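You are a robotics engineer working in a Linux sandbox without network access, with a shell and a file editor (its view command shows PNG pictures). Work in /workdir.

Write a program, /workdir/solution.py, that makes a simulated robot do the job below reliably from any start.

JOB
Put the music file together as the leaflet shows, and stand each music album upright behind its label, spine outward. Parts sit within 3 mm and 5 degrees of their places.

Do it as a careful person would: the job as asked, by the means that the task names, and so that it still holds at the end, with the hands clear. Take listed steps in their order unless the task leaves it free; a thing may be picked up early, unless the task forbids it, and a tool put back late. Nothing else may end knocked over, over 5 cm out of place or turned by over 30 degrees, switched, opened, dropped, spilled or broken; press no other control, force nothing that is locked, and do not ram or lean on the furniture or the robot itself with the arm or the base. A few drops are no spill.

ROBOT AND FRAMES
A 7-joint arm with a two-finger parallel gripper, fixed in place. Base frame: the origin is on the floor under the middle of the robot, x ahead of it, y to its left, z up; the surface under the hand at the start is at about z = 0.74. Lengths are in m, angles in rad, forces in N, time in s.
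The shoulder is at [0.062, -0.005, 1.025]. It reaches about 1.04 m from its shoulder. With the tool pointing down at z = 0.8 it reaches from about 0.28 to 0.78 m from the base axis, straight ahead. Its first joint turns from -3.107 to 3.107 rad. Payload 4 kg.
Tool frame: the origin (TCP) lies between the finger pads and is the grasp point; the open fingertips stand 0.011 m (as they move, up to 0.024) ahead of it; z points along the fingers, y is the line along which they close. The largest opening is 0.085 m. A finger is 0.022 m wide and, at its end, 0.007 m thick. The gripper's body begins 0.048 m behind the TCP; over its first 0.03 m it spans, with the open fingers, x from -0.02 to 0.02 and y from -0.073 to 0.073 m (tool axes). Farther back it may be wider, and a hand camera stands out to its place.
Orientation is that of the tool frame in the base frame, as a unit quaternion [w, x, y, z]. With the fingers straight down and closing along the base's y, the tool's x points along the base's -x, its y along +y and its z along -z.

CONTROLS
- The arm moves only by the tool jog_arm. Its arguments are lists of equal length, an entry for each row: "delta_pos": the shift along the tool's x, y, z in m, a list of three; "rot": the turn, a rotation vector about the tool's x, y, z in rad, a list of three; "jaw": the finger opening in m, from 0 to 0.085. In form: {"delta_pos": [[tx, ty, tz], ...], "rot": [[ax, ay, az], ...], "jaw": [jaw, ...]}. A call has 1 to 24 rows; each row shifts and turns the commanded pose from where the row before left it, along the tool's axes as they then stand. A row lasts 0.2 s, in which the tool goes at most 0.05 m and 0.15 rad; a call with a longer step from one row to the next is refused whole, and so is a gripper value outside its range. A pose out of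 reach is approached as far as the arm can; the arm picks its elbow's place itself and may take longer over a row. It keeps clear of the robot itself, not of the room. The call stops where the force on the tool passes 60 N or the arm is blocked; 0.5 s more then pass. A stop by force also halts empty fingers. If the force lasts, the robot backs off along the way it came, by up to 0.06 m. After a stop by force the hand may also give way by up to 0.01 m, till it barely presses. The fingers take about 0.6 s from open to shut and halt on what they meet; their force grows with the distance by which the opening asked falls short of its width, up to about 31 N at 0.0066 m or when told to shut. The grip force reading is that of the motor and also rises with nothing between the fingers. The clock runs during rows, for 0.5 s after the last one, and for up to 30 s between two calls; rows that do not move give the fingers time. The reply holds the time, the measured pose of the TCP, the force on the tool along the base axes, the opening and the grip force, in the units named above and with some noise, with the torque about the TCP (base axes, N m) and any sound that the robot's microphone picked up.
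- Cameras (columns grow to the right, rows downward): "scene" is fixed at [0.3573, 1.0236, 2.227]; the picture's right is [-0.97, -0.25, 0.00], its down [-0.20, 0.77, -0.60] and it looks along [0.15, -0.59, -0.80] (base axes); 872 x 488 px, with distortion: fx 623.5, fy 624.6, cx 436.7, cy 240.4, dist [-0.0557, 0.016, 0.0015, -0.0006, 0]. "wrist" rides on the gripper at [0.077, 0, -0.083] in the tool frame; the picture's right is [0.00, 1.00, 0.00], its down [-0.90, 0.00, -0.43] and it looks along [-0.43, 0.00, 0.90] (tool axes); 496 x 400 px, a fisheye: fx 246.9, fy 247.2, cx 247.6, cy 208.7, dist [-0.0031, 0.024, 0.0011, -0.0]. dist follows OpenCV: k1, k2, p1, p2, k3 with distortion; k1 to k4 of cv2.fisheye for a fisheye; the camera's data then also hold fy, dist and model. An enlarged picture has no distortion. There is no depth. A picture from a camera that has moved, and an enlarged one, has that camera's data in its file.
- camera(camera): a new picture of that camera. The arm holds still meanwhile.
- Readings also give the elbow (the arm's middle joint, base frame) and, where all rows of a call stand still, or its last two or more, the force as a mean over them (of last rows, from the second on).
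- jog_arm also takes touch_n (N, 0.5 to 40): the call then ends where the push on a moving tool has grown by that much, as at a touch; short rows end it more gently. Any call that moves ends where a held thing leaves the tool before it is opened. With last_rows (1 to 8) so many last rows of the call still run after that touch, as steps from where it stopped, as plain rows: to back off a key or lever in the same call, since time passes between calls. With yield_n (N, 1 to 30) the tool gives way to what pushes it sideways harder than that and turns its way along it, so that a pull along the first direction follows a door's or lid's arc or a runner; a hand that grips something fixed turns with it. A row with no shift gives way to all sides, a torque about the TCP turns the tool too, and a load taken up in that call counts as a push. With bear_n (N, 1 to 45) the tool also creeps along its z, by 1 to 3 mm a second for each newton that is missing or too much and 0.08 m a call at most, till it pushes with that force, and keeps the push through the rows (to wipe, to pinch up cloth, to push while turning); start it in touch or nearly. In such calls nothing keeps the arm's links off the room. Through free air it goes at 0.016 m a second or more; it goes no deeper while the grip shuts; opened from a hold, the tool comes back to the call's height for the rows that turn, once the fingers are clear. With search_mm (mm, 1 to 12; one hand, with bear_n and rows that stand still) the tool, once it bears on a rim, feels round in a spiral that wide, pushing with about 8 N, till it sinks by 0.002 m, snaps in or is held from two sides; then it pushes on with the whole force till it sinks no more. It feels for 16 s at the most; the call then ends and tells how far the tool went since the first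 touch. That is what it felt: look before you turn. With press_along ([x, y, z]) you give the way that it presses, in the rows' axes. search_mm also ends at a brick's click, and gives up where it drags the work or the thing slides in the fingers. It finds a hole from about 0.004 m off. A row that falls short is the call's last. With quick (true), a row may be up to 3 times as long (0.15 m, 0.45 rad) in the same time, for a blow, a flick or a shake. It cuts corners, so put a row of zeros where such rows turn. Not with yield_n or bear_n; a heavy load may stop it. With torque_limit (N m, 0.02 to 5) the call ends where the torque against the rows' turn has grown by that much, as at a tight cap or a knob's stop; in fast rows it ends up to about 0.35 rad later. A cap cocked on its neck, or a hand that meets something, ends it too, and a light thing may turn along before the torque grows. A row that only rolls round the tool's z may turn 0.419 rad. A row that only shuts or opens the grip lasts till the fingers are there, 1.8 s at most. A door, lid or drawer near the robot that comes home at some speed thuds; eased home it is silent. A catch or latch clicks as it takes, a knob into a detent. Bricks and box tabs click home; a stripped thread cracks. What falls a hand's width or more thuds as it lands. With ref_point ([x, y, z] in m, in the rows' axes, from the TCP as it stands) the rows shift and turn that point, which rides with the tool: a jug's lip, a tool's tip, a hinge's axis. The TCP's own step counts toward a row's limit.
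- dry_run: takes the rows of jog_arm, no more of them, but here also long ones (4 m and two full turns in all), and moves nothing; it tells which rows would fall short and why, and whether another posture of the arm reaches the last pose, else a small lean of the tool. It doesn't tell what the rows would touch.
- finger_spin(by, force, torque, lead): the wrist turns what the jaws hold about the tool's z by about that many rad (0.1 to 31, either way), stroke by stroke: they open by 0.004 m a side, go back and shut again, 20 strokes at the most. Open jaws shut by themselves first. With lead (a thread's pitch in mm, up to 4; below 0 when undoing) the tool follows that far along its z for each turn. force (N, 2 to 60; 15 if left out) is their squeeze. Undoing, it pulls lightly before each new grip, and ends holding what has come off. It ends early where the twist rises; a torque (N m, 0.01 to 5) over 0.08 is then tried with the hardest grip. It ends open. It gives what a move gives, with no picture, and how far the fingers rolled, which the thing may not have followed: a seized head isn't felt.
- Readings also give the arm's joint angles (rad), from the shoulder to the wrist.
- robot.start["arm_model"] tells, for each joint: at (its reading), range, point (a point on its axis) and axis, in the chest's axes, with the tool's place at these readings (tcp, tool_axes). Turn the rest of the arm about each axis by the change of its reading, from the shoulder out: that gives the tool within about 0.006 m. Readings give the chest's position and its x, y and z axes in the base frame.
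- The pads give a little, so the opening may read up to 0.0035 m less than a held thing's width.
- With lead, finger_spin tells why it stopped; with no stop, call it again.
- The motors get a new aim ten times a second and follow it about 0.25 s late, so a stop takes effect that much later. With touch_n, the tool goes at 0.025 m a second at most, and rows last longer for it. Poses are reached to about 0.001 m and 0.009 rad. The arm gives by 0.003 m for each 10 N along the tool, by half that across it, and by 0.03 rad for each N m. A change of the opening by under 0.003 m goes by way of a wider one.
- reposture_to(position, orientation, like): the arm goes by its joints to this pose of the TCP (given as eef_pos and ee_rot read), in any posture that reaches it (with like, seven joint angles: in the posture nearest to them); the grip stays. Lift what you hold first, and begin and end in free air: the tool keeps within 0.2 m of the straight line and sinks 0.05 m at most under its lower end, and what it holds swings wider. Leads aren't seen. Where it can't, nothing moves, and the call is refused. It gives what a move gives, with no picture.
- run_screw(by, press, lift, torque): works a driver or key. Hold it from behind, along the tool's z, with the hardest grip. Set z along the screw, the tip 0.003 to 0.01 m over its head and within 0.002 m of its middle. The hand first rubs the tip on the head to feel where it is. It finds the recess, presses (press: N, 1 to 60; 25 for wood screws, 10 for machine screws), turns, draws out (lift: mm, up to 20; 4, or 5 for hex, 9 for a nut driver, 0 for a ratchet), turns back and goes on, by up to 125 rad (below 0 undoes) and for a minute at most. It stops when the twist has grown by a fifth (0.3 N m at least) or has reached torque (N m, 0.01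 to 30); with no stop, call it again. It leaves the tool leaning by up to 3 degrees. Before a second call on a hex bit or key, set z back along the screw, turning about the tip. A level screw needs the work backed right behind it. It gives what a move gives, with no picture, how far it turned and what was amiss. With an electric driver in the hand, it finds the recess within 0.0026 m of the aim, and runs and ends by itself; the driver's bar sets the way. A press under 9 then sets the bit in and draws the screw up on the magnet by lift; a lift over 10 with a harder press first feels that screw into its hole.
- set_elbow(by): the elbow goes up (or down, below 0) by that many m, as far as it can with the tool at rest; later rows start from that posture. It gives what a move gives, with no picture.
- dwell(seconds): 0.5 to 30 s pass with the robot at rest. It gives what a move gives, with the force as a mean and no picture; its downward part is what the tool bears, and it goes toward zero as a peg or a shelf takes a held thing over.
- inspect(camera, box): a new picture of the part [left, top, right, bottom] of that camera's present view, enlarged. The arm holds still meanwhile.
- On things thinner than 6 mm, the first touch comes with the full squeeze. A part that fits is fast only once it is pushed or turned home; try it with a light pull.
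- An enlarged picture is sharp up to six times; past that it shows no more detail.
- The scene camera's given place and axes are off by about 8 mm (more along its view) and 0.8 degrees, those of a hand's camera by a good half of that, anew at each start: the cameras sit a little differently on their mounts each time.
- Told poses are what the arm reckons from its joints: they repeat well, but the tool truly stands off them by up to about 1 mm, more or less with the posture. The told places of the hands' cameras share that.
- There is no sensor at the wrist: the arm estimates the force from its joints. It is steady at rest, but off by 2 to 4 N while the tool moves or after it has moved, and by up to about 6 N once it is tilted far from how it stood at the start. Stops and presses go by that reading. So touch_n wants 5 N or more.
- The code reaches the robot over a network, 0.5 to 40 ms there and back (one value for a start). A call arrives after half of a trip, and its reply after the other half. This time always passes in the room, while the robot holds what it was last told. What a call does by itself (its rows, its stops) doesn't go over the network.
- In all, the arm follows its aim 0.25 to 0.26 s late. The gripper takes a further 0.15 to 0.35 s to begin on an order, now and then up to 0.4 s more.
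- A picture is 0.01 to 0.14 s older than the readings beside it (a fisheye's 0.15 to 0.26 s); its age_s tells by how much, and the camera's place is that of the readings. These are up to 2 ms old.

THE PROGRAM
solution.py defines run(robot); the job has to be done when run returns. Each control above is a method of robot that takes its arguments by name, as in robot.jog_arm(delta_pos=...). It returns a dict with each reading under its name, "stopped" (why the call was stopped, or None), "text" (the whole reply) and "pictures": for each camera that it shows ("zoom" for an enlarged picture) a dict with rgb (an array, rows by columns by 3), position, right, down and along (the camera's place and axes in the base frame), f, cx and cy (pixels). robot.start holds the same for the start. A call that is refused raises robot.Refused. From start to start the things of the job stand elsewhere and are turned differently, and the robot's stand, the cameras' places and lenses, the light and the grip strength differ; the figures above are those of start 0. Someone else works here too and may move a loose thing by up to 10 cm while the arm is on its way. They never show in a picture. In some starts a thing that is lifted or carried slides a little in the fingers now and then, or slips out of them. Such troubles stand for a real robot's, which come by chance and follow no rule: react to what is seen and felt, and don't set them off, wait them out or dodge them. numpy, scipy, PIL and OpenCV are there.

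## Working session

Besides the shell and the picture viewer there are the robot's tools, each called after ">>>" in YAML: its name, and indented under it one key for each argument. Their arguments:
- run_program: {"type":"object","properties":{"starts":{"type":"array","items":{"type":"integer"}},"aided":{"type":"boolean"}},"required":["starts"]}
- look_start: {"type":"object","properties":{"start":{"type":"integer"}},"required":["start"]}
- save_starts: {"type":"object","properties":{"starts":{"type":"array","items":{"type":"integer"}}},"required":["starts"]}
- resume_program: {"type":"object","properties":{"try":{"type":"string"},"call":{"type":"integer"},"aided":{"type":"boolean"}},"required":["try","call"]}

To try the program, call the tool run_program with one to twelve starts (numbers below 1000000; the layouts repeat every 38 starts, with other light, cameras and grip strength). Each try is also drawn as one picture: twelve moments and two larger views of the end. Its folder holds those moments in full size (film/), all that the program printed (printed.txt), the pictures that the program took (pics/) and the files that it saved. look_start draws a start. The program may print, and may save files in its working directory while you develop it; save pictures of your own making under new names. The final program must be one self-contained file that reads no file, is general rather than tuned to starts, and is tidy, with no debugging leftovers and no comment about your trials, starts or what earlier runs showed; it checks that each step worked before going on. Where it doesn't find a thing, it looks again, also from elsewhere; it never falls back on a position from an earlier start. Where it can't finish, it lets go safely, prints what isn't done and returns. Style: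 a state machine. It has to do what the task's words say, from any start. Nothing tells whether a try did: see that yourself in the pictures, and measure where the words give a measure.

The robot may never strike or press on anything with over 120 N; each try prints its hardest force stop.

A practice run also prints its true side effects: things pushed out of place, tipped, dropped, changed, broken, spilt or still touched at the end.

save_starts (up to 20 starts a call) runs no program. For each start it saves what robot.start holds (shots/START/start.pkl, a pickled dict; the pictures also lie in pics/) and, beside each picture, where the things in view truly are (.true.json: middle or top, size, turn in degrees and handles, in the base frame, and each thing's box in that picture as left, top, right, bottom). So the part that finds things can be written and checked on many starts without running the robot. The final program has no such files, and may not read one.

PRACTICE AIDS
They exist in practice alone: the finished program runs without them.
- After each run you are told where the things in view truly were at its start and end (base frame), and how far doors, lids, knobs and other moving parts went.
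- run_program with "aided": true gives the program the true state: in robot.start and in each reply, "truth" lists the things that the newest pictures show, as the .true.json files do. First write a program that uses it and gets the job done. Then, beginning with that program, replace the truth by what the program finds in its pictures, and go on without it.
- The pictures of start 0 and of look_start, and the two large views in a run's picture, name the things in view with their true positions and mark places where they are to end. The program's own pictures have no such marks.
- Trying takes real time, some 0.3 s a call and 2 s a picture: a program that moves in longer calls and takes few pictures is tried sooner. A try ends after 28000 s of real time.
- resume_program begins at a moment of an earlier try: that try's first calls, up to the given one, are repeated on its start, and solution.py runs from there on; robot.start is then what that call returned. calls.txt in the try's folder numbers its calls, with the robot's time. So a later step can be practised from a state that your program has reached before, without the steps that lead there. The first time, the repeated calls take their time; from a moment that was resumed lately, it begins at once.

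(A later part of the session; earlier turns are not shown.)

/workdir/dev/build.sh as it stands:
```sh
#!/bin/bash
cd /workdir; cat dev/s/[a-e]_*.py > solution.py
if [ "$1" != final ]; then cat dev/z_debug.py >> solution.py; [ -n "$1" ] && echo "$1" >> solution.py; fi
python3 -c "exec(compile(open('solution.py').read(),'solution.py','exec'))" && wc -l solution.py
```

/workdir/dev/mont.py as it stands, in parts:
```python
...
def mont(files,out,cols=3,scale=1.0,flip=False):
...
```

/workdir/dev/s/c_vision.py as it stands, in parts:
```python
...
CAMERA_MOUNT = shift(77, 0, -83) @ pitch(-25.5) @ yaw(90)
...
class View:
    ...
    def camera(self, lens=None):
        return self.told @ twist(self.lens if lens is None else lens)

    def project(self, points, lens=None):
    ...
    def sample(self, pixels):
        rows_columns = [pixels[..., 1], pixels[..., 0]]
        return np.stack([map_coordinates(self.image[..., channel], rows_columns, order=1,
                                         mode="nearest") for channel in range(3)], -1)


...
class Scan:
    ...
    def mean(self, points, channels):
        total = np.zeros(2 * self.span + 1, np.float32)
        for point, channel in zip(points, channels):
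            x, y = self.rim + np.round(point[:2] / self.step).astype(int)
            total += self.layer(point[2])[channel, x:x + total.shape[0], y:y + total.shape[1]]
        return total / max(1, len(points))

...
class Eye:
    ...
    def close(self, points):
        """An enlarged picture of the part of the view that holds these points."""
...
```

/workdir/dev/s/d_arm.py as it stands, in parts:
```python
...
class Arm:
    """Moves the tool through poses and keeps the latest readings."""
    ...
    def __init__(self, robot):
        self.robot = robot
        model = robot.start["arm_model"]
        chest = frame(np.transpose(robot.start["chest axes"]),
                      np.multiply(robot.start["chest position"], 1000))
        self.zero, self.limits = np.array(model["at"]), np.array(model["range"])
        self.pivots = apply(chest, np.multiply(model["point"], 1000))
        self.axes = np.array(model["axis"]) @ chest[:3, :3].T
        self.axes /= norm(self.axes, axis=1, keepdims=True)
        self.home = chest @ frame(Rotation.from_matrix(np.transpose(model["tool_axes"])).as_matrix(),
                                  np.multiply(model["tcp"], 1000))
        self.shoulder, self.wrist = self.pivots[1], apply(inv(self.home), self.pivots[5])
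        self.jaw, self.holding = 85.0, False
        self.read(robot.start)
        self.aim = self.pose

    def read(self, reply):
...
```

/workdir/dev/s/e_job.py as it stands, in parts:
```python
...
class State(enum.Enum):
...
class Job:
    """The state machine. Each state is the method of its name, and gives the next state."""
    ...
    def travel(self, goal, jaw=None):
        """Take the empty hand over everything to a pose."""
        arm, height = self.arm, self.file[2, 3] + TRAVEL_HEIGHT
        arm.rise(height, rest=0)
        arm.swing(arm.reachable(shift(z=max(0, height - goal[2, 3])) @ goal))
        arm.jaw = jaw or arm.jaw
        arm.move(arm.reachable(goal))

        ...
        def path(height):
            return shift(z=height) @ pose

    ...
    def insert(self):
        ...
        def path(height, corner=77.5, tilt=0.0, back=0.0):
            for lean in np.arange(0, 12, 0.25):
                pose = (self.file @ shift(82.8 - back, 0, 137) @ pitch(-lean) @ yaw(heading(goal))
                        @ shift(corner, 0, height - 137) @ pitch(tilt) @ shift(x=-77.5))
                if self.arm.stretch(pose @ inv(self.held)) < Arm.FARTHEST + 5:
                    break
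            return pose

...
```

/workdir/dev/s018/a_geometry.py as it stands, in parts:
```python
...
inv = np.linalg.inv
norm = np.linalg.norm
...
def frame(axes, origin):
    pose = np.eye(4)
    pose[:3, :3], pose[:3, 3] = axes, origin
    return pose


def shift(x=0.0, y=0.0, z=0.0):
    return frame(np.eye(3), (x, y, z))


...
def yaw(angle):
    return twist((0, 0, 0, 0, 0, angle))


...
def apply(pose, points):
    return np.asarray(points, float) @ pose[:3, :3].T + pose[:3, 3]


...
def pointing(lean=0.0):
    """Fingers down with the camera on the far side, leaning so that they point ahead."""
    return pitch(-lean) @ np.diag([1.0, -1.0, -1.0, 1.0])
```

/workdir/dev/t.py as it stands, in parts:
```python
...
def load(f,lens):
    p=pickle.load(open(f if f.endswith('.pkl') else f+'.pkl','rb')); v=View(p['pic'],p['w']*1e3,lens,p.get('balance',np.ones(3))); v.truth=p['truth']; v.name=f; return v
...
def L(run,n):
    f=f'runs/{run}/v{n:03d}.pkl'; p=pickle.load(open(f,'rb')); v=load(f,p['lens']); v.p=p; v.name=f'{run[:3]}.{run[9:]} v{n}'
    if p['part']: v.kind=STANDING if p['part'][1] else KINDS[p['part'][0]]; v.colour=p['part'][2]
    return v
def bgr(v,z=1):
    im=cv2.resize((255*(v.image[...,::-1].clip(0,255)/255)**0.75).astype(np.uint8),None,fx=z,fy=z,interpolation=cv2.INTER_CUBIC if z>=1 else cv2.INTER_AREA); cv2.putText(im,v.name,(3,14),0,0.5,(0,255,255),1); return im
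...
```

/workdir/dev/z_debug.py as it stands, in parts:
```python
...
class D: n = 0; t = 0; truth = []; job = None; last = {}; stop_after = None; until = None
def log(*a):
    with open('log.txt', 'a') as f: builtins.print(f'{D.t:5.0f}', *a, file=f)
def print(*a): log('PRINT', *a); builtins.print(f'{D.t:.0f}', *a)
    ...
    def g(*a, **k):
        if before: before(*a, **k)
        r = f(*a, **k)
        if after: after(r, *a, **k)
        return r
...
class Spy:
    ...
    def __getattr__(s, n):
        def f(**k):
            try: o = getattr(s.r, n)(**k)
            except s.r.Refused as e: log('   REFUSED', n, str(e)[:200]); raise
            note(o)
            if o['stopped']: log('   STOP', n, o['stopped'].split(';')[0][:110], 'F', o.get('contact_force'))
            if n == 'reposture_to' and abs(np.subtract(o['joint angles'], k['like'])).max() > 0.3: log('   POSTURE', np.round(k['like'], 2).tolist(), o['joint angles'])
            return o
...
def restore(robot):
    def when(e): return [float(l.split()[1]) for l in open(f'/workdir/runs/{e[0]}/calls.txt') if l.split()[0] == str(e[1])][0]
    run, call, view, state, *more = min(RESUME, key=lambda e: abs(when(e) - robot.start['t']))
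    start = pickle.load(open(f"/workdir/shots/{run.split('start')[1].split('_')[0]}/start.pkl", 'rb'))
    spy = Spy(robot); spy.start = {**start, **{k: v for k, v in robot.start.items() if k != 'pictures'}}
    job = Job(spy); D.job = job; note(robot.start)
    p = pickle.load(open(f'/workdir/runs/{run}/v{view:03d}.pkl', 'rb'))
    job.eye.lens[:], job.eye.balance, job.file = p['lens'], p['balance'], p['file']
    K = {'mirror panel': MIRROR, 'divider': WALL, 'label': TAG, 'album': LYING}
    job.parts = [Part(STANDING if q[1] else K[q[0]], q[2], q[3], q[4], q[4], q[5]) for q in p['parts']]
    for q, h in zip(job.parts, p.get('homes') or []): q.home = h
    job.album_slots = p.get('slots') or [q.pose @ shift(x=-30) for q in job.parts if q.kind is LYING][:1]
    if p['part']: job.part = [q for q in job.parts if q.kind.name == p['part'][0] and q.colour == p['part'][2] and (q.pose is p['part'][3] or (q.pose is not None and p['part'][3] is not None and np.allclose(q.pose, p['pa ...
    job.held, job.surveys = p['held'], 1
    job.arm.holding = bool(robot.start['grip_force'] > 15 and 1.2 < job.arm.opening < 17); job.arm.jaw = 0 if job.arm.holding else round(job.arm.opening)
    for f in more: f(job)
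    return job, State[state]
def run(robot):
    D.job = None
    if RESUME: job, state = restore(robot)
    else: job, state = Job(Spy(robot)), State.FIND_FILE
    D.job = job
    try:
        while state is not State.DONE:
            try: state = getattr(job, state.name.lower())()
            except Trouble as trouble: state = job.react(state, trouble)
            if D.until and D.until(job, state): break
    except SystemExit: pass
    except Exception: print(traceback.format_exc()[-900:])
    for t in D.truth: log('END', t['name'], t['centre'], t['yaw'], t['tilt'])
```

>>> resume_program:
  try: "019_start46"
  call: 417
  aided: true

```text
start 46: the program ran to its end; ended at 560 s after 6 calls; force stops 0; side effects: none; picture: runs/021_start46/film.png
truly, at the start (base frame, m): mirror panel middle [0.585, 0.338, 0.833], turned 0.0 degrees; file divider middle [0.585, 0.299, 0.815], turned -90.0 degrees; file divider middle [0.585, 0.259, 0.815], turned -90.0 degrees; file divider middle [0.585, 0.219, 0.815], turned -90.0 degrees; file divider middle [0.585, 0.179, 0.815], turned -90.0 degrees; file label middle [0.42, 0.212, 0.784], turned -90.0 degrees; music album middle [0.555, -0.265, 0.827], turned -90.0 degrees; file label middle [0.42, 0.356, 0.784], turned -90.0 degrees; music album middle [0.555, -0.357, 0.827], turned -90.0 degrees; file label middle [0.42, 0.164, 0.784], turned -90.0 degrees; music album middle [0.555, -0.219, 0.827], turned -90.0 degrees; file label middle [0.42, 0.308, 0.784], turned -90.0 degrees; music album middle [0.555, -0.311, 0.827], turned -90.0 degrees; file label middle [0.42, 0.26, 0.784], turned -90.0 degrees; music album middle [0.555, -0.173, 0.827], turned -90.0 degrees; label strip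 middle [0.42, 0.26, 0.757], turned 0.0 degrees
truly, at the end (base frame, m): mirror panel middle [0.657, 0.001, 0.839], turned 90.0 degrees; file divider middle [0.574, 0.016, 0.821], turned -90.0 degrees; file divider middle [0.575, -0.048, 0.821], turned -90.0 degrees; file divider middle [0.575, -0.016, 0.821], turned -90.0 degrees; file divider middle [0.574, 0.048, 0.821], turned -90.0 degrees; file label middle [0.489, 0.064, 0.826], turned -90.0 degrees; music album middle [0.555, -0.265, 0.827], turned -90.0 degrees; file label middle [0.489, 0.032, 0.826], turned -90.0 degrees; music album middle [0.555, -0.357, 0.827], turned -90.0 degrees; file label middle [0.462, 0.076, 0.771], turned -90.0 degrees; music album middle [0.555, -0.219, 0.827], turned -90.0 degrees; file label middle [0.489, -0.032, 0.826], turned -90.0 degrees; music album middle [0.555, -0.311, 0.827], turned -90.0 degrees; file label middle [0.489, -0.064, 0.826], turned -90.0 degrees; music album middle [0.555, -0.173, 0.827], turned -90.0 degrees; music file middle [0.574, 0.0, 0.818], turned -90.0 degrees
560 carry (purple label): the part left the fingers
```

>>> resume_program:
  try: "019_start58"
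  call: 441
  aided: true

```text
start 58: the program ran to its end; ended at 589 s after 6 calls; force stops 0; side effects: none; picture: runs/022_start58/film.png
truly, at the start (base frame, m): mirror panel middle [0.685, 0.288, 0.833], turned 0.0 degrees; file divider middle [0.685, 0.248, 0.815], turned -90.0 degrees; file divider middle [0.685, 0.208, 0.815], turned -90.0 degrees; file divider middle [0.685, 0.168, 0.815], turned -90.0 degrees; file divider middle [0.685, 0.128, 0.815], turned -90.0 degrees; file label middle [0.52, 0.162, 0.784], turned -90.0 degrees; music album middle [0.655, -0.315, 0.827], turned -90.0 degrees; file label middle [0.52, 0.306, 0.784], turned -90.0 degrees; music album middle [0.655, -0.407, 0.827], turned -90.0 degrees; file label middle [0.52, 0.114, 0.784], turned -90.0 degrees; music album middle [0.655, -0.269, 0.827], turned -90.0 degrees; file label middle [0.52, 0.258, 0.784], turned -90.0 degrees; music album middle [0.655, -0.361, 0.827], turned -90.0 degrees; file label middle [0.52, 0.21, 0.784], turned -90.0 degrees; music album middle [0.655, -0.223, 0.827], turned -90.0 degrees; label strip middle [0.52, 0.21, 0.757], turned 0.0 degrees
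truly, at the end (base frame, m): mirror panel middle [0.757, -0.05, 0.839], turned -90.0 degrees; file divider middle [0.675, -0.066, 0.821], turned -90.0 degrees; file divider middle [0.675, -0.099, 0.821], turned -90.0 degrees; file divider middle [0.674, -0.035, 0.821], turned -90.0 degrees; file divider middle [0.675, -0.002, 0.821], turned -90.0 degrees; file label middle [0.589, 0.014, 0.826], turned -90.0 degrees; music album middle [0.655, -0.315, 0.827], turned -90.0 degrees; file label middle [0.589, -0.018, 0.826], turned -90.0 degrees; music album middle [0.655, -0.407, 0.827], turned -90.0 degrees; file label middle [0.564, 0.016, 0.772], turned -90.0 degrees; music album middle [0.655, -0.269, 0.827], turned -90.0 degrees; file label middle [0.589, -0.083, 0.826], turned -90.0 degrees; music album middle [0.655, -0.361, 0.827], turned -90.0 degrees; file label middle [0.589, -0.114, 0.826], turned -90.0 degrees; music album middle [0.655, -0.223, 0.827], turned -90.0 degrees; music file middle [0.674, -0.051, 0.818], turned -90.0 degrees
589 carry (purple label): the part left the fingers
```

>>> resume_program:
  try: "019_start55"
  call: 561
  aided: true

```text
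start 55: the program ran to its end; ended at 790 s after 2 calls; force stops 0; side effects: none; picture: runs/023_start55/film.png
truly, at the start (base frame, m): mirror panel middle [0.535, 0.288, 0.833], turned 0.0 degrees; file divider middle [0.535, 0.248, 0.815], turned -90.0 degrees; file divider middle [0.535, 0.208, 0.815], turned -90.0 degrees; file divider middle [0.535, 0.168, 0.815], turned -90.0 degrees; file divider middle [0.535, 0.128, 0.815], turned -90.0 degrees; file label middle [0.37, 0.162, 0.784], turned -90.0 degrees; music album middle [0.505, -0.315, 0.827], turned -90.0 degrees; file label middle [0.37, 0.306, 0.784], turned -90.0 degrees; music album middle [0.505, -0.407, 0.827], turned -90.0 degrees; file label middle [0.37, 0.114, 0.784], turned -90.0 degrees; music album middle [0.505, -0.269, 0.827], turned -90.0 degrees; file label middle [0.37, 0.258, 0.784], turned -90.0 degrees; music album middle [0.505, -0.361, 0.827], turned -90.0 degrees; file label middle [0.37, 0.21, 0.784], turned -90.0 degrees; music album middle [0.505, -0.223, 0.827], turned -90.0 degrees; label strip middle [0.37, 0.21, 0.757], turned 0.0 degrees
truly, at the end (base frame, m): mirror panel middle [0.607, -0.052, 0.839], turned -90.0 degrees; file divider middle [0.525, -0.003, 0.821], turned -91.0 degrees; file divider middle [0.525, -0.099, 0.821], turned -90.0 degrees; file divider middle [0.525, -0.035, 0.821], turned -91.0 degrees; file divider middle [0.526, -0.067, 0.821], turned -90.0 degrees; file label middle [0.44, 0.014, 0.826], turned -90.0 degrees; music album middle [0.505, -0.315, 0.827], turned -90.0 degrees; file label middle [0.44, -0.018, 0.826], turned -90.0 degrees; music album middle [0.525, -0.019, 0.864], turned -91.0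 degrees; file label middle [0.439, -0.05, 0.826], turned -90.0 degrees; music album middle [0.505, -0.269, 0.827], turned -90.0 degrees; file label middle [0.439, -0.082, 0.826], turned -90.0 degrees; music album middle [0.525, -0.083, 0.864], turned -91.0 degrees; file label middle [0.438, -0.114, 0.826], turned -91.0 degrees; music album middle [0.505, -0.223, 0.827], turned -90.0 degrees; music file middle [0.524, -0.051, 0.818], turned -90.0 degrees
790 pose [ 394.7 -138.  1065.3   -0.5] 344.78906289575485 [-0.5 -0.2  0.2  2.2 -0.6  0.7  1.1] [  57.9   -4.9 1024.9]
790 [ 394.9  -27.8 1065.3   -0.5] 320.3056393164875 would fall short: row 1 (row 1: the arm would meet the robot's body; short by 0.109 m and 0.0 rad; another posture of the arm reaches the last pose)
790 [ 394.7 -138.  1105.3   -0.5] 378.3772617779407 would fall short: row 1 (row 1: the arm would meet the robot's body; short by 0.036 m and 0.0 rad; another posture of the arm reaches the last pose)
790 2.49 times; it has an f, cx and cy of its own
```

```bash
cd /workdir; cat > /tmp/v.py <<'EOF'
exec(open('/workdir/dev/t.py').read())
s=pickle.load(open('shots/55/start.pkl','rb'))
class R: start=s
arm=Arm(R); print(arm.wrist,arm.shoulder,[norm(arm.pivots[3]-arm.pivots[1]),norm(arm.pivots[5]-arm.pivots[3])])
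for d in sorted(glob.glob('runs/01[89]_*')):
    out=[]
    for f in sorted(glob.glob(d+'/v*.pkl'))[1:]:
        p=pickle.load(open(f,'rb')); pic=p['pic']; axes=np.array([pic['right'],pic['down'],pic['along']]).T
        T=frame(axes,np.multiply(pic['position'],1000))@inv(CAMERA_MOUNT); w=apply(T,arm.wrist)-arm.shoulder
        out.append((int(norm(w-(0,0,420))),f[-7:-4],p['part'] and p['part'][0][:3],w.round().tolist()))
    if p['file'][0,3]<590: print(d[5:],p['file'][:2,3].round(),sorted(out)[:3])
EOF
python3 /tmp/v.py; python3 - <<'EOF'
import json,glob,collections
c=collections.Counter()
for f in glob.glob('/workdir/shots/*/pics/000_scene.true.json'):
    j=json.load(open(f)); j=j if isinstance(j,list) else j.get('things',j)
    for t in j:
        if t['name']=='music file': c[tuple(round(x,2) for x in t['centre'][:2])]+=1
print(sorted(c.items()))
EOF
```

```text
[  -0.14   -0.2  -309.5 ] [  57.9    -4.92 1024.9 ] [np.float64(420.8642945055122), np.float64(314.41312853343516)]
018_start19 [524.  50.] [(229, '008', None, [124.0, 62.0, 237.0]), (262, '011', None, [207.0, 56.0, 270.0]), (269, '103', 'lab', [176.0, 25.0, 217.0])]
018_start40 [573.  48.] [(238, '138', 'alb', [194.0, -28.0, 284.0]), (239, '162', 'alb', [196.0, 2.0, 283.0]), (239, '176', None, [196.0, 1.0, 282.0])]
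018_start41 [575. 100.] [(281, '008', None, [170.0, 108.0, 224.0]), (316, '011', None, [259.0, 106.0, 270.0]), (317, '002', None, [317.0, 6.0, 396.0])]
018_start43 [ 573. -100.] [(277, '008', None, [173.0, -93.0, 223.0]), (304, '107', 'lab', [225.0, -30.0, 217.0]), (308, '079', 'lab', [225.0, -61.0, 217.0])]
018_start5 [572. -98.] [(214, '139', 'alb', [164.0, -6.0, 283.0]), (224, '157', 'alb', [164.0, -71.0, 283.0]), (229, '186', 'alb', [179.0, -38.0, 281.0])]
018_start9 [525. -51.] [(226, '008', None, [127.0, -46.0, 238.0]), (259, '011', None, [208.0, -44.0, 271.0]), (269, '080', 'lab', [178.0, -12.0, 218.0])]
019_start46 [573.  -0.] [(256, '008', None, [165.0, 10.0, 224.0]), (296, '011', None, [256.0, 3.0, 271.0]), (303, '079', 'lab', [223.0, 38.0, 217.0])]
019_start49 [574. 101.] [(240, '134', 'alb', [198.0, 19.0, 283.0]), (240, '164', 'alb', [196.0, -11.0, 282.0]), (244, '154', 'alb', [197.0, 47.0, 283.0])]
019_start51 [573.  50.] [(239, '134', 'alb', [195.0, 30.0, 283.0]), (239, '144', 'alb', [195.0, -32.0, 284.0]), (239, '164', 'alb', [196.0, 0.0, 281.0])]
019_start53 [574.  51.] [(262, '008', None, [165.0, 55.0, 224.0]), (303, '011', None, [258.0, 56.0, 270.0]), (304, '107', 'lab', [225.0, 24.0, 216.0])]
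019_start54 [573.  49.] [(238, '154', 'alb', [194.0, -1.0, 282.0]), (238, '166', None, [195.0, 0.0, 283.0]), (240, '134', 'alb', [195.0, -33.0, 283.0])]
019_start55 [523. -52.] [(205, '125', 'alb', [147.0, 45.0, 283.0]), (209, '124', 'alb', [145.0, -65.0, 283.0]), (226, '008', None, [120.0, -53.0, 236.0])]
019_start59 [574.  51.] [(239, '159', 'alb', [197.0, 4.0, 283.0]), (240, '139', 'alb', [195.0, -31.0, 282.0]), (240, '171', None, [197.0, 5.0, 283.0])]
[((0.52, -0.05), 2), ((0.57, 0.0), 1), ((0.57, 0.05), 3), ((0.57, 0.1), 1), ((0.62, -0.05), 1), ((0.62, 0.0), 1), ((0.62, 0.05), 2), ((0.67, -0.1), 1), ((0.67, -0.05), 1), ((0.67, 0.05), 1)]
```

```bash
cd /workdir; cat > dev/x/r2.py <<'EOF'
def look(job):
    arm = job.arm; F = job.file; c = [t for t in D.truth if t['name'] == 'file label']
    job.travel(F @ shift(-170, 60, 130) @ pointing(0), jaw=85); job.eye.close(apply(F, [(-200, 10, 0), (-100, 100, 0)]))
    job.travel(F @ shift(-170, 0, 140) @ pointing(50), jaw=85); job.eye.close(apply(F, [(-85, -60, 40), (-85, 60, 115)]))
    job.travel(F @ shift(-225, 190, 100) @ pointing(50), jaw=85); job.eye.close(apply(F, [(-154, 150, 0), (-154, 230, 70)]))
    job.travel(F @ shift(-120, 190, 100) @ yaw(180) @ pointing(0), jaw=85); job.travel(F @ shift(-20, 190, 100) @ yaw(150) @ pointing(20), jaw=85); job.eye.close(apply(F, [(-154, 150, 0), (-154, 230, 70)]))
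    job.travel(F @ shift(-50, 260, 150) @ pointing(10), jaw=85); job.eye.close(apply(F, [(-60, 160, 30), (80, 360, 30)]))
    job.travel(F @ shift(-110, 260, 110) @ pointing(45), jaw=85); job.eye.close(apply(F, [(-60, 160, 30), (80, 360, 30)]))
    raise SystemExit
RESUME = [('019_start48', 387, 100, 'GRASP', look)]
EOF
python3 - <<'EOF'
import sys; sys.path.insert(0,'dev'); from sub import sub
sub('z_debug.py',[("    for f in more: f(job)\n    return job, State[state]","    return job, State[state], more"),
("    if RESUME: job, state = restore(robot)\n    else: job, state = Job(Spy(robot)), State.FIND_FILE","    if RESUME: job, state, more = restore(robot)\n    else: job, state, more = Job(Spy(robot)), State.FIND_FILE, ()"),
("    try:\n        while state","    try:\n        for f in more: f(job)\n        while state"),
("            if n == 'reposture_to' and","            if 'short' in o['text']: log('   SHORT', o['text'][:200])\n            if n == 'reposture_to' and")])
EOF
dev/build.sh "$(cat dev/x/r2.py)"
```

```text
1433 solution.py
```

>>> resume_program:
  try: "019_start48"
  call: 387
  aided: true

```text
start 48: the program ran to its end; ended at 576 s after 27 calls; force stops 0; side effects: none; picture: runs/024_start48/film.png
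truly, at the start (base frame, m): mirror panel middle [0.635, 0.338, 0.833], turned 0.0 degrees; file divider middle [0.635, 0.298, 0.815], turned -90.0 degrees; file divider middle [0.635, 0.258, 0.815], turned -90.0 degrees; file divider middle [0.635, 0.218, 0.815], turned -90.0 degrees; file divider middle [0.635, 0.178, 0.815], turned -90.0 degrees; file label middle [0.47, 0.212, 0.784], turned -90.0 degrees; music album middle [0.605, -0.265, 0.827], turned -90.0 degrees; file label middle [0.47, 0.356, 0.784], turned -90.0 degrees; music album middle [0.605, -0.357, 0.827], turned -90.0 degrees; file label middle [0.47, 0.164, 0.784], turned -90.0 degrees; music album middle [0.605, -0.219, 0.827], turned -90.0 degrees; file label middle [0.47, 0.308, 0.784], turned -90.0 degrees; music album middle [0.605, -0.311, 0.827], turned -90.0 degrees; file label middle [0.47, 0.26, 0.784], turned -90.0 degrees; music album middle [0.605, -0.173, 0.827], turned -90.0 degrees; book block middle [0.605, -0.265, 0.772], turned -90.0 degrees
truly, at the end (base frame, m): mirror panel middle [0.707, 0.001, 0.839], turned 90.0 degrees; file divider middle [0.626, 0.016, 0.821], turned -90.0 degrees; file divider middle [0.625, -0.048, 0.821], turned -90.0 degrees; file divider middle [0.626, -0.016, 0.821], turned -90.0 degrees; file divider middle [0.625, 0.048, 0.821], turned -90.0 degrees; file label middle [0.47, 0.212, 0.784], turned -90.0 degrees; music album middle [0.605, -0.265, 0.827], turned -90.0 degrees; file label middle [0.539, 0.031, 0.826], turned -90.0 degrees; music album middle [0.605, -0.357, 0.827], turned -90.0 degrees; file label middle [0.471, 0.164, 0.784], turned -90.0 degrees; music album middle [0.605, -0.219, 0.827], turned -90.0 degrees;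 file label middle [0.539, -0.032, 0.826], turned -90.0 degrees; music album middle [0.605, -0.311, 0.827], turned -90.0 degrees; file label middle [0.465, 0.053, 0.748], turned -90.0 degrees; music album middle [0.605, -0.173, 0.827], turned -90.0 degrees; label strip middle [0.47, 0.26, 0.757], turned 0.0 degrees
```

```bash
cd /workdir; cat > /tmp/v.py <<'EOF'
exec(open('/workdir/dev/t.py').read())
mont([cv2.resize(bgr(L('024_start48',n)),(560,560),interpolation=cv2.INTER_AREA) for n in range(2,8)],'pics/a.png',3)
v=L('024_start48',7); print(v.image.shape)
for t in v.truth+L('024_start48',4).truth:
    if 'block' in t['name'] or 'strip' in t['name']: print(t)
EOF
python3 /tmp/v.py
```

```text
(496, 496, 3)
{'name': 'label strip', 'centre': [0.47, 0.26, 0.757], 'size': [0.036, 0.24, 0.02], 'yaw': 0.0, 'tilt': 0, 'foot_top_z': [0.747, 0.767]}
{'name': 'label strip', 'centre': [0.47, 0.26, 0.757], 'size': [0.036, 0.24, 0.02], 'yaw': 0.0, 'tilt': 0, 'foot_top_z': [0.747, 0.767]}
```

View /workdir/pics/a.png

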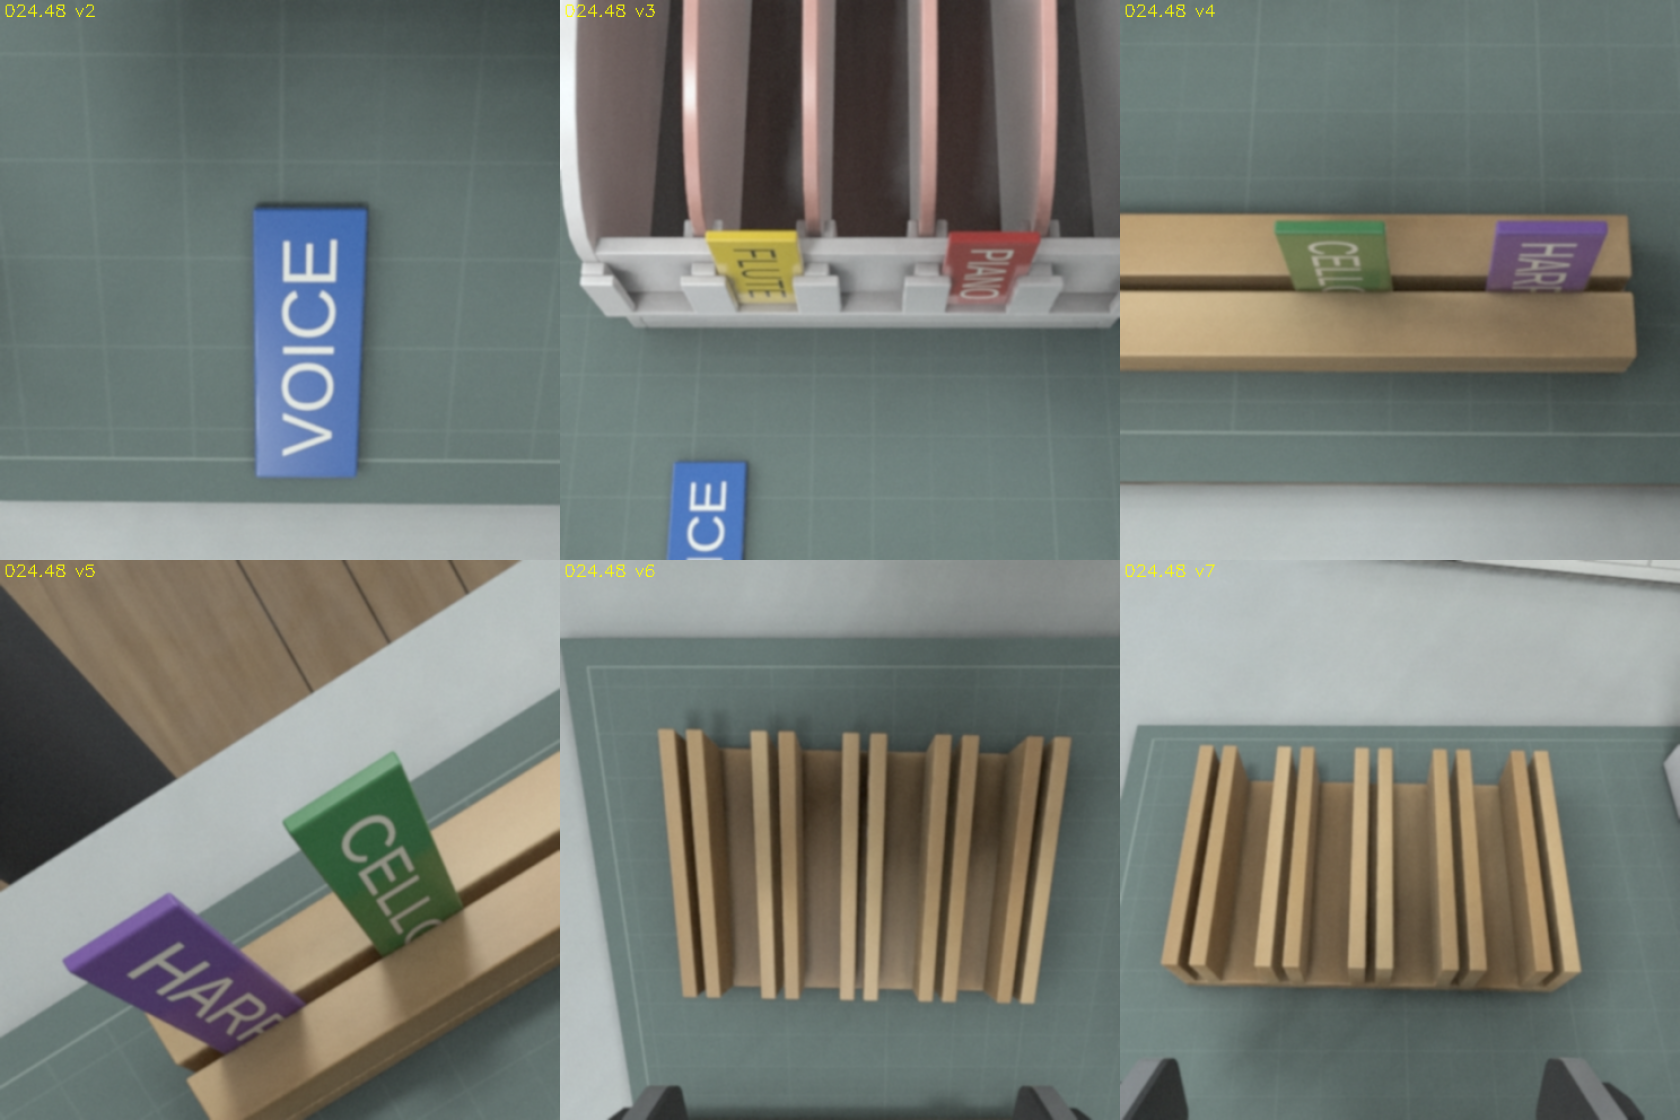

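```bash
cd /workdir; cat > /tmp/v.py <<'EOF'
exec(open('/workdir/dev/t.py').read())
from scipy.signal import find_peaks
for n in (6,7):
    v=L('024_start48',n); print(v.camera()[:3,3])
    ys=np.arange(150,370,0.1)
    for z in (777,):
        P=np.stack(np.broadcast_arrays(np.linspace(610,660,20)[:,None],ys,z),-1); c=v.sample(v.project(P)).mean((0,2)); g=c[4:]-c[:-4]
        k,_=find_peaks(abs(g),height=4,distance=15); print(n,z,[(round(ys[i+2],1),int(np.sign(g[i]))) for i in k].__repr__().replace('np.float64',''))
        xs=np.arange(550,720,0.1); P=np.stack(np.broadcast_arrays(xs,np.array([251,252,253,264,265,266])[:,None],z),-1); c=v.sample(v.project(P)).mean((0,2)); g=c[4:]-c[:-4]
        k,_=find_peaks(abs(g),height=4,distance=15); print([(float(round(xs[i+2],1)),int(np.sign(g[i]))) for i in k])
import json
print([t for t in json.load(open('shots/48/pics/000_scene.true.json')) if 'block' in t['name']] if isinstance(json.load(open('shots/48/pics/000_scene.true.json')),list) else json.load(open('shots/48/pics/000_scene.true.json')).keys())
s=pickle.load(open('shots/48/start.pkl','rb')); print(s['arm_model']['range'])
EOF
python3 /tmp/v.py; grep -h "END panel" runs/019_*/log.txt | head -2; python3 - <<'EOF'
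import pickle,glob
for f in sorted(glob.glob('/workdir/runs/019_start50/v*.pkl'))[-3:]:
    for t in pickle.load(open(f,'rb'))['truth']:
        if 'block' in t['name']: print(t)
EOF
```

```text
[632.32 260.25 980.59]
6 777 [((166.6), 1), ((173.8), -1), ((178.6), 1), ((185.9), -1), ((206.8), 1), ((214.0), -1), ((218.8), 1), ((226.0), -1), ((247.0), 1), ((254.3), -1), ((258.9), 1), ((266.3), -1), ((287.4), 1), ((294.3), -1), ((299.3), 1), ((306.3), -1), ((317.9), -1), ((327.5), 1), ((334.5), -1), ((339.5), 1), ((346.5), -1)]
[(575.4, 1), (696.1, -1)]
[512.79 260.51 959.15]
7 777 [((166.8), 1), ((174.0), -1), ((178.8), 1), ((186.0), -1), ((194.5), 1), ((207.1), 1), ((214.1), -1), ((219.0), 1), ((226.1), -1), ((247.2), 1), ((254.4), -1), ((259.1), 1), ((266.4), -1), ((284.1), 1), ((287.6), 1), ((294.6), -1), ((299.5), 1), ((306.6), -1), ((327.8), 1), ((334.9), -1), ((339.8), 1), ((346.9), -1)]
[(575.7, 1), (696.2, -1), (711.5, 1)]
dict_keys(['time_s', 'things'])
[[-3.05433, 3.05433], [-2.19911, 2.19911], [-3.05433, 3.05433], [0.03491, 2.53073], [-3.05433, 3.05433], [-2.04204, 2.04204], [-3.05433, 3.05433]]
  376 END panel block [0.685, 0.259, 0.762] -89.0 0
{'name': 'panel block', 'centre': [0.685, 0.259, 0.762], 'size': [0.179, 0.12, 0.031], 'yaw': -89.0, 'tilt': 0, 'foot_top_z': [0.747, 0.778]}
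{'name': 'panel block', 'centre': [0.685, 0.259, 0.762], 'size': [0.179, 0.12, 0.031], 'yaw': -89.0, 'tilt': 0, 'foot_top_z': [0.747, 0.778]}
{'name': 'panel block', 'centre': [0.685, 0.259, 0.762], 'size': [0.179, 0.12, 0.031], 'yaw': -89.0, 'tilt': 0, 'foot_top_z': [0.747, 0.778]}
```

```bash
cd /workdir; ls; ls dev dev/s dev/x; wc -l dev/s/*; cat dev/build.sh; cat dev/s/a_geometry.py dev/s/b_shapes.py
```

```text
dev
pics
runs
shots
solution.py
start0
dev:
ba0.py
base.py
build.sh
cal0.npy
held018.pk
kin.py
meas.pkl
measure.py
mon.sh
mont.py
ortho.py
s
s018
sl.sh
sub.py
t.py
t1.py
t10.py
t11.py
t12.py
t13.py
t14.py
t15.py
t16.py
t17.py
t18.py
t19.py
t2.py
t20.py
t3.py
t4.py
t5.py
t6.py
t7.py
t8.py
t9.py
x
z_debug.py

dev/s:
a_geometry.py
b_shapes.py
c_vision.py
d_arm.py
e_job.py

dev/x:
core.py
exp1.py
exp2.py
exp3.py
r1.py
r2.py
   64 dev/s/a_geometry.py
  120 dev/s/b_shapes.py
  362 dev/s/c_vision.py
  148 dev/s/d_arm.py
  621 dev/s/e_job.py
 1315 total
#!/bin/bash
cd /workdir; cat dev/s/[a-e]_*.py > solution.py
if [ "$1" != final ]; then cat dev/z_debug.py >> solution.py; [ -n "$1" ] && echo "$1" >> solution.py; fi
python3 -c "exec(compile(open('solution.py').read(),'solution.py','exec'))" && wc -l solution.py
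"""Put the music file together and stand each album upright behind its label.

Lengths are in mm and angles in degrees, except at the calls to the robot. Poses are 4 x 4
matrices. The hand camera finds everything by fitting edge models to its pictures.
"""
import enum
import itertools
from dataclasses import dataclass

import cv2
import numpy as np
from scipy.ndimage import map_coordinates, maximum_filter1d
from scipy.spatial.transform import Rotation

inv = np.linalg.inv
norm = np.linalg.norm


# ---------------------------------------------------------------- poses

def frame(axes, origin):
    pose = np.eye(4)
    pose[:3, :3], pose[:3, 3] = axes, origin
    return pose


def shift(x=0.0, y=0.0, z=0.0):
    return frame(np.eye(3), (x, y, z))


def twist(values):
    """The pose given by three shifts and a rotation vector."""
    return frame(cv2.Rodrigues(np.radians(np.array(values[3:6], float)))[0], values[:3])


def untwist(pose):
    return np.r_[pose[:3, 3], Rotation.from_matrix(pose[:3, :3]).as_rotvec(degrees=True)]


def pitch(angle):
    return twist((0, 0, 0, 0, angle, 0))


def yaw(angle):
    return twist((0, 0, 0, 0, 0, angle))


def heading(pose):
    return np.degrees(np.arctan2(pose[1, 0], pose[0, 0]))


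def apply(pose, points):
    return np.asarray(points, float) @ pose[:3, :3].T + pose[:3, 3]


def distance(a, b):
    return norm(a[:3, 3] - b[:3, 3])


def pointing(lean=0.0):
    """Fingers down with the camera on the far side, leaning so that they point ahead."""
    return pitch(-lean) @ np.diag([1.0, -1.0, -1.0, 1.0])


# ---------------------------------------------------------------- what the things look like

class Shape:
    """Edge samples of a thing's top faces, the boxes that it fills and where its colour shows.

    The origin is in the middle of the foot. A flat part has its length along x and z up.
    """

    def __init__(self, size, pale=False):
        self.size, self.pale = np.array(size, float), pale
        self.points, self.along, self.inward = (np.zeros((0, 3)) for _ in range(3))
        self.groups, self.boxes = [], np.zeros((0, 2, 3))
        self.painted, self.bare = np.zeros((0, 3)), np.zeros((0, 3))
        self.ends = [self.size * (0.5, 0, 1)]       # what the camera sees of it while it is held

    def edge(self, start, end, inward, count, group=None):
        self.groups += [group or str(inward)] * count
        start, end = np.array(start, float), np.array(end, float)
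        steps = (np.arange(count)[:, None] + 1) / (count + 1)
        self.points = np.r_[self.points, start + (end - start) * steps]
        self.along = np.r_[self.along, [(end - start) / norm(end - start)] * count]
        self.inward = np.r_[self.inward, [inward] * count]

    def block(self, xs, ys, top, sides="", foot=0.0, spacing=7.0, least=2):
        """A box; sides names the edges of its top face that show, in capitals the upper ones."""
        (x0, x1), (y0, y1) = sorted(xs), sorted(ys)
        self.boxes = np.r_[self.boxes, [[(x0, y0, foot), (x1, y1, top)]]]
        rims = {"x": ((x0, y0), (x0, y1), (1, 0, 0)), "X": ((x1, y0), (x1, y1), (-1, 0, 0)),
                "y": ((x0, y0), (x1, y0), (0, 1, 0)), "Y": ((x0, y1), (x1, y1), (0, -1, 0))}
        for start, end, inward in (rims[side] for side in sides):
            count = max(least, int(norm(np.subtract(start, end)) / spacing))
            self.edge((*start, top), (*end, top), inward, count)

    def shoulder(self, front, length, low, high, ys):
        """A wall whose top rises from its front end along a quarter of an ellipse."""
        angles = np.linspace(0, np.pi / 2, 15)
        curve = np.c_[front + length * (1 - np.cos(angles)), low + (high - low) * np.sin(angles)]
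        for index, ((x0, z0), (x1, z1)) in enumerate(zip(curve, curve[1:])):
            self.block((x0, x1), ys, z0)
            if index > 2:
                self.edge((x0, min(ys), z0), (x1, min(ys), z1), (0, 1, 0), 1)
                self.edge((x0, max(ys), z0), (x1, max(ys), z1), (0, -1, 0), 1)

    def ending(self, x, z, slope=0.0):
        """More samples on both sides of a flat part's top edge, just short of its end at x."""
        inner = (x - np.sign(x) * 7, z + 7 * slope)
        for side in (-1, 1):
            y = side * self.size[1] / 2
            self.edge((x, y, z), (inner[0], y, inner[1]), (0, -side, 0), 2, f"ending {x}")

    def corners(self):
        low, high = self.boxes[:, 0].min(0), self.boxes[:, 1].max(0)
        return np.array(list(itertools.product(*zip(low, high))))


def slab_shape(length, thickness, height):
    shape = Shape((length, thickness, height))
    shape.block((-length / 2, length / 2), (-thickness / 2, thickness / 2), height, "xXyY",
                spacing=length / 14, least=4)
    shape.ending(-length / 2, height)
    shape.ending(length / 2, height)
    shape.painted = np.array([(x * length, 0, height) for x in np.linspace(-0.45, 0.45, 10)])
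    shape.bare = np.array([(x, 0, height) for x in (-length / 2 - 6, length / 2 + 6)])
    return shape


def label_shape():
    shape = slab_shape(24, 3, 62)
    shape.painted = np.array([(x, 0, z) for x in (-10, -4, 4, 10) for z in (60, 44, 24)])
    shape.bare = np.array([(x, 0, z) for x in (-17, 17) for z in (60, 44)])
    shape.ends = [(12, 0, 0), (-12, 0, 62)]
    return shape


def divider_shape():
    shape = Shape((157, 4, 125))
    shape.shoulder(-78.5, 103, 75, 125, (-2, 2))
    shape.block((24.5, 78.5), (-2, 2), 125, "XyY", spacing=9, least=4)
    shape.edge((-75.7, -2, 87), (-75.7, 2, 87), (1, 0, 0), 3)
    shape.ending(-75.7, 87, slope=1.5)
    shape.ending(78.5, 125)
    shape.painted = np.array([(x, 0, 125) for x in np.linspace(10, 74, 8)])
    shape.bare = np.array([(85, 0, 125)])
    return shape


def file_shape():
    shape = Shape((180, 166, 141), pale=True)
    shape.block((-82.9, -77.9), (-76, 76), 87, "xX")
    shape.block((85.3, 90.3), (-72, 72), 60, "xX")
    for y in DIVIDER_SLOTS:
        for side in (-1, 1):
            shape.block((-77.9, -72), (y + 2.5 * side, y + 5.5 * side), 85, "XyY")
            shape.block((68.3, 80.3), (y + 2.5 * side, y + 5.5 * side), 60, "xyY")
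        shape.block((-90, -87.2), (y - 6.2, y + 6.2), 80, "xXyY", foot=48)
    for side in (-1, 1):
        wall = (78 * side, 83 * side)
        shape.shoulder(-84, 118.5, 84, 141, wall)
        shape.block((34.5, 90.3), wall, 141, "XyY")
        for rail in ((75.3, 80.3), (85.3, 90.3)):
            shape.block(rail, (73 * side, 78 * side), 137, "xX")
    return shape


DIVIDER_SLOTS = (-48, -16, 16, 48)
COMPARTMENTS = (64, 32, 0, -32, -64)
FILE = file_shape()
PANEL = slab_shape(155, 4, 160)
DIVIDER = divider_shape()
LABEL = label_shape()
ALBUM_LYING = slab_shape(210, 14, 148)
ALBUM_STANDING = slab_shape(148, 14, 210)

# Hue, its spread, and the least and the most saturation.
COLOURS = {"red": (0, 12, 0.5, 1), "yellow": (48, 8, 0.55, 1), "green": (127, 20, 0.36, 1),
           "blue": (220, 16, 0.42, 1), "purple": (268, 20, 0.35, 1),
           "pink": (10, 14, 0.18, 0.5), "copper": (14, 16, 0.15, 0.8)}
ALBUM_COLOURS = ("red", "yellow", "green", "blue", "purple")
```

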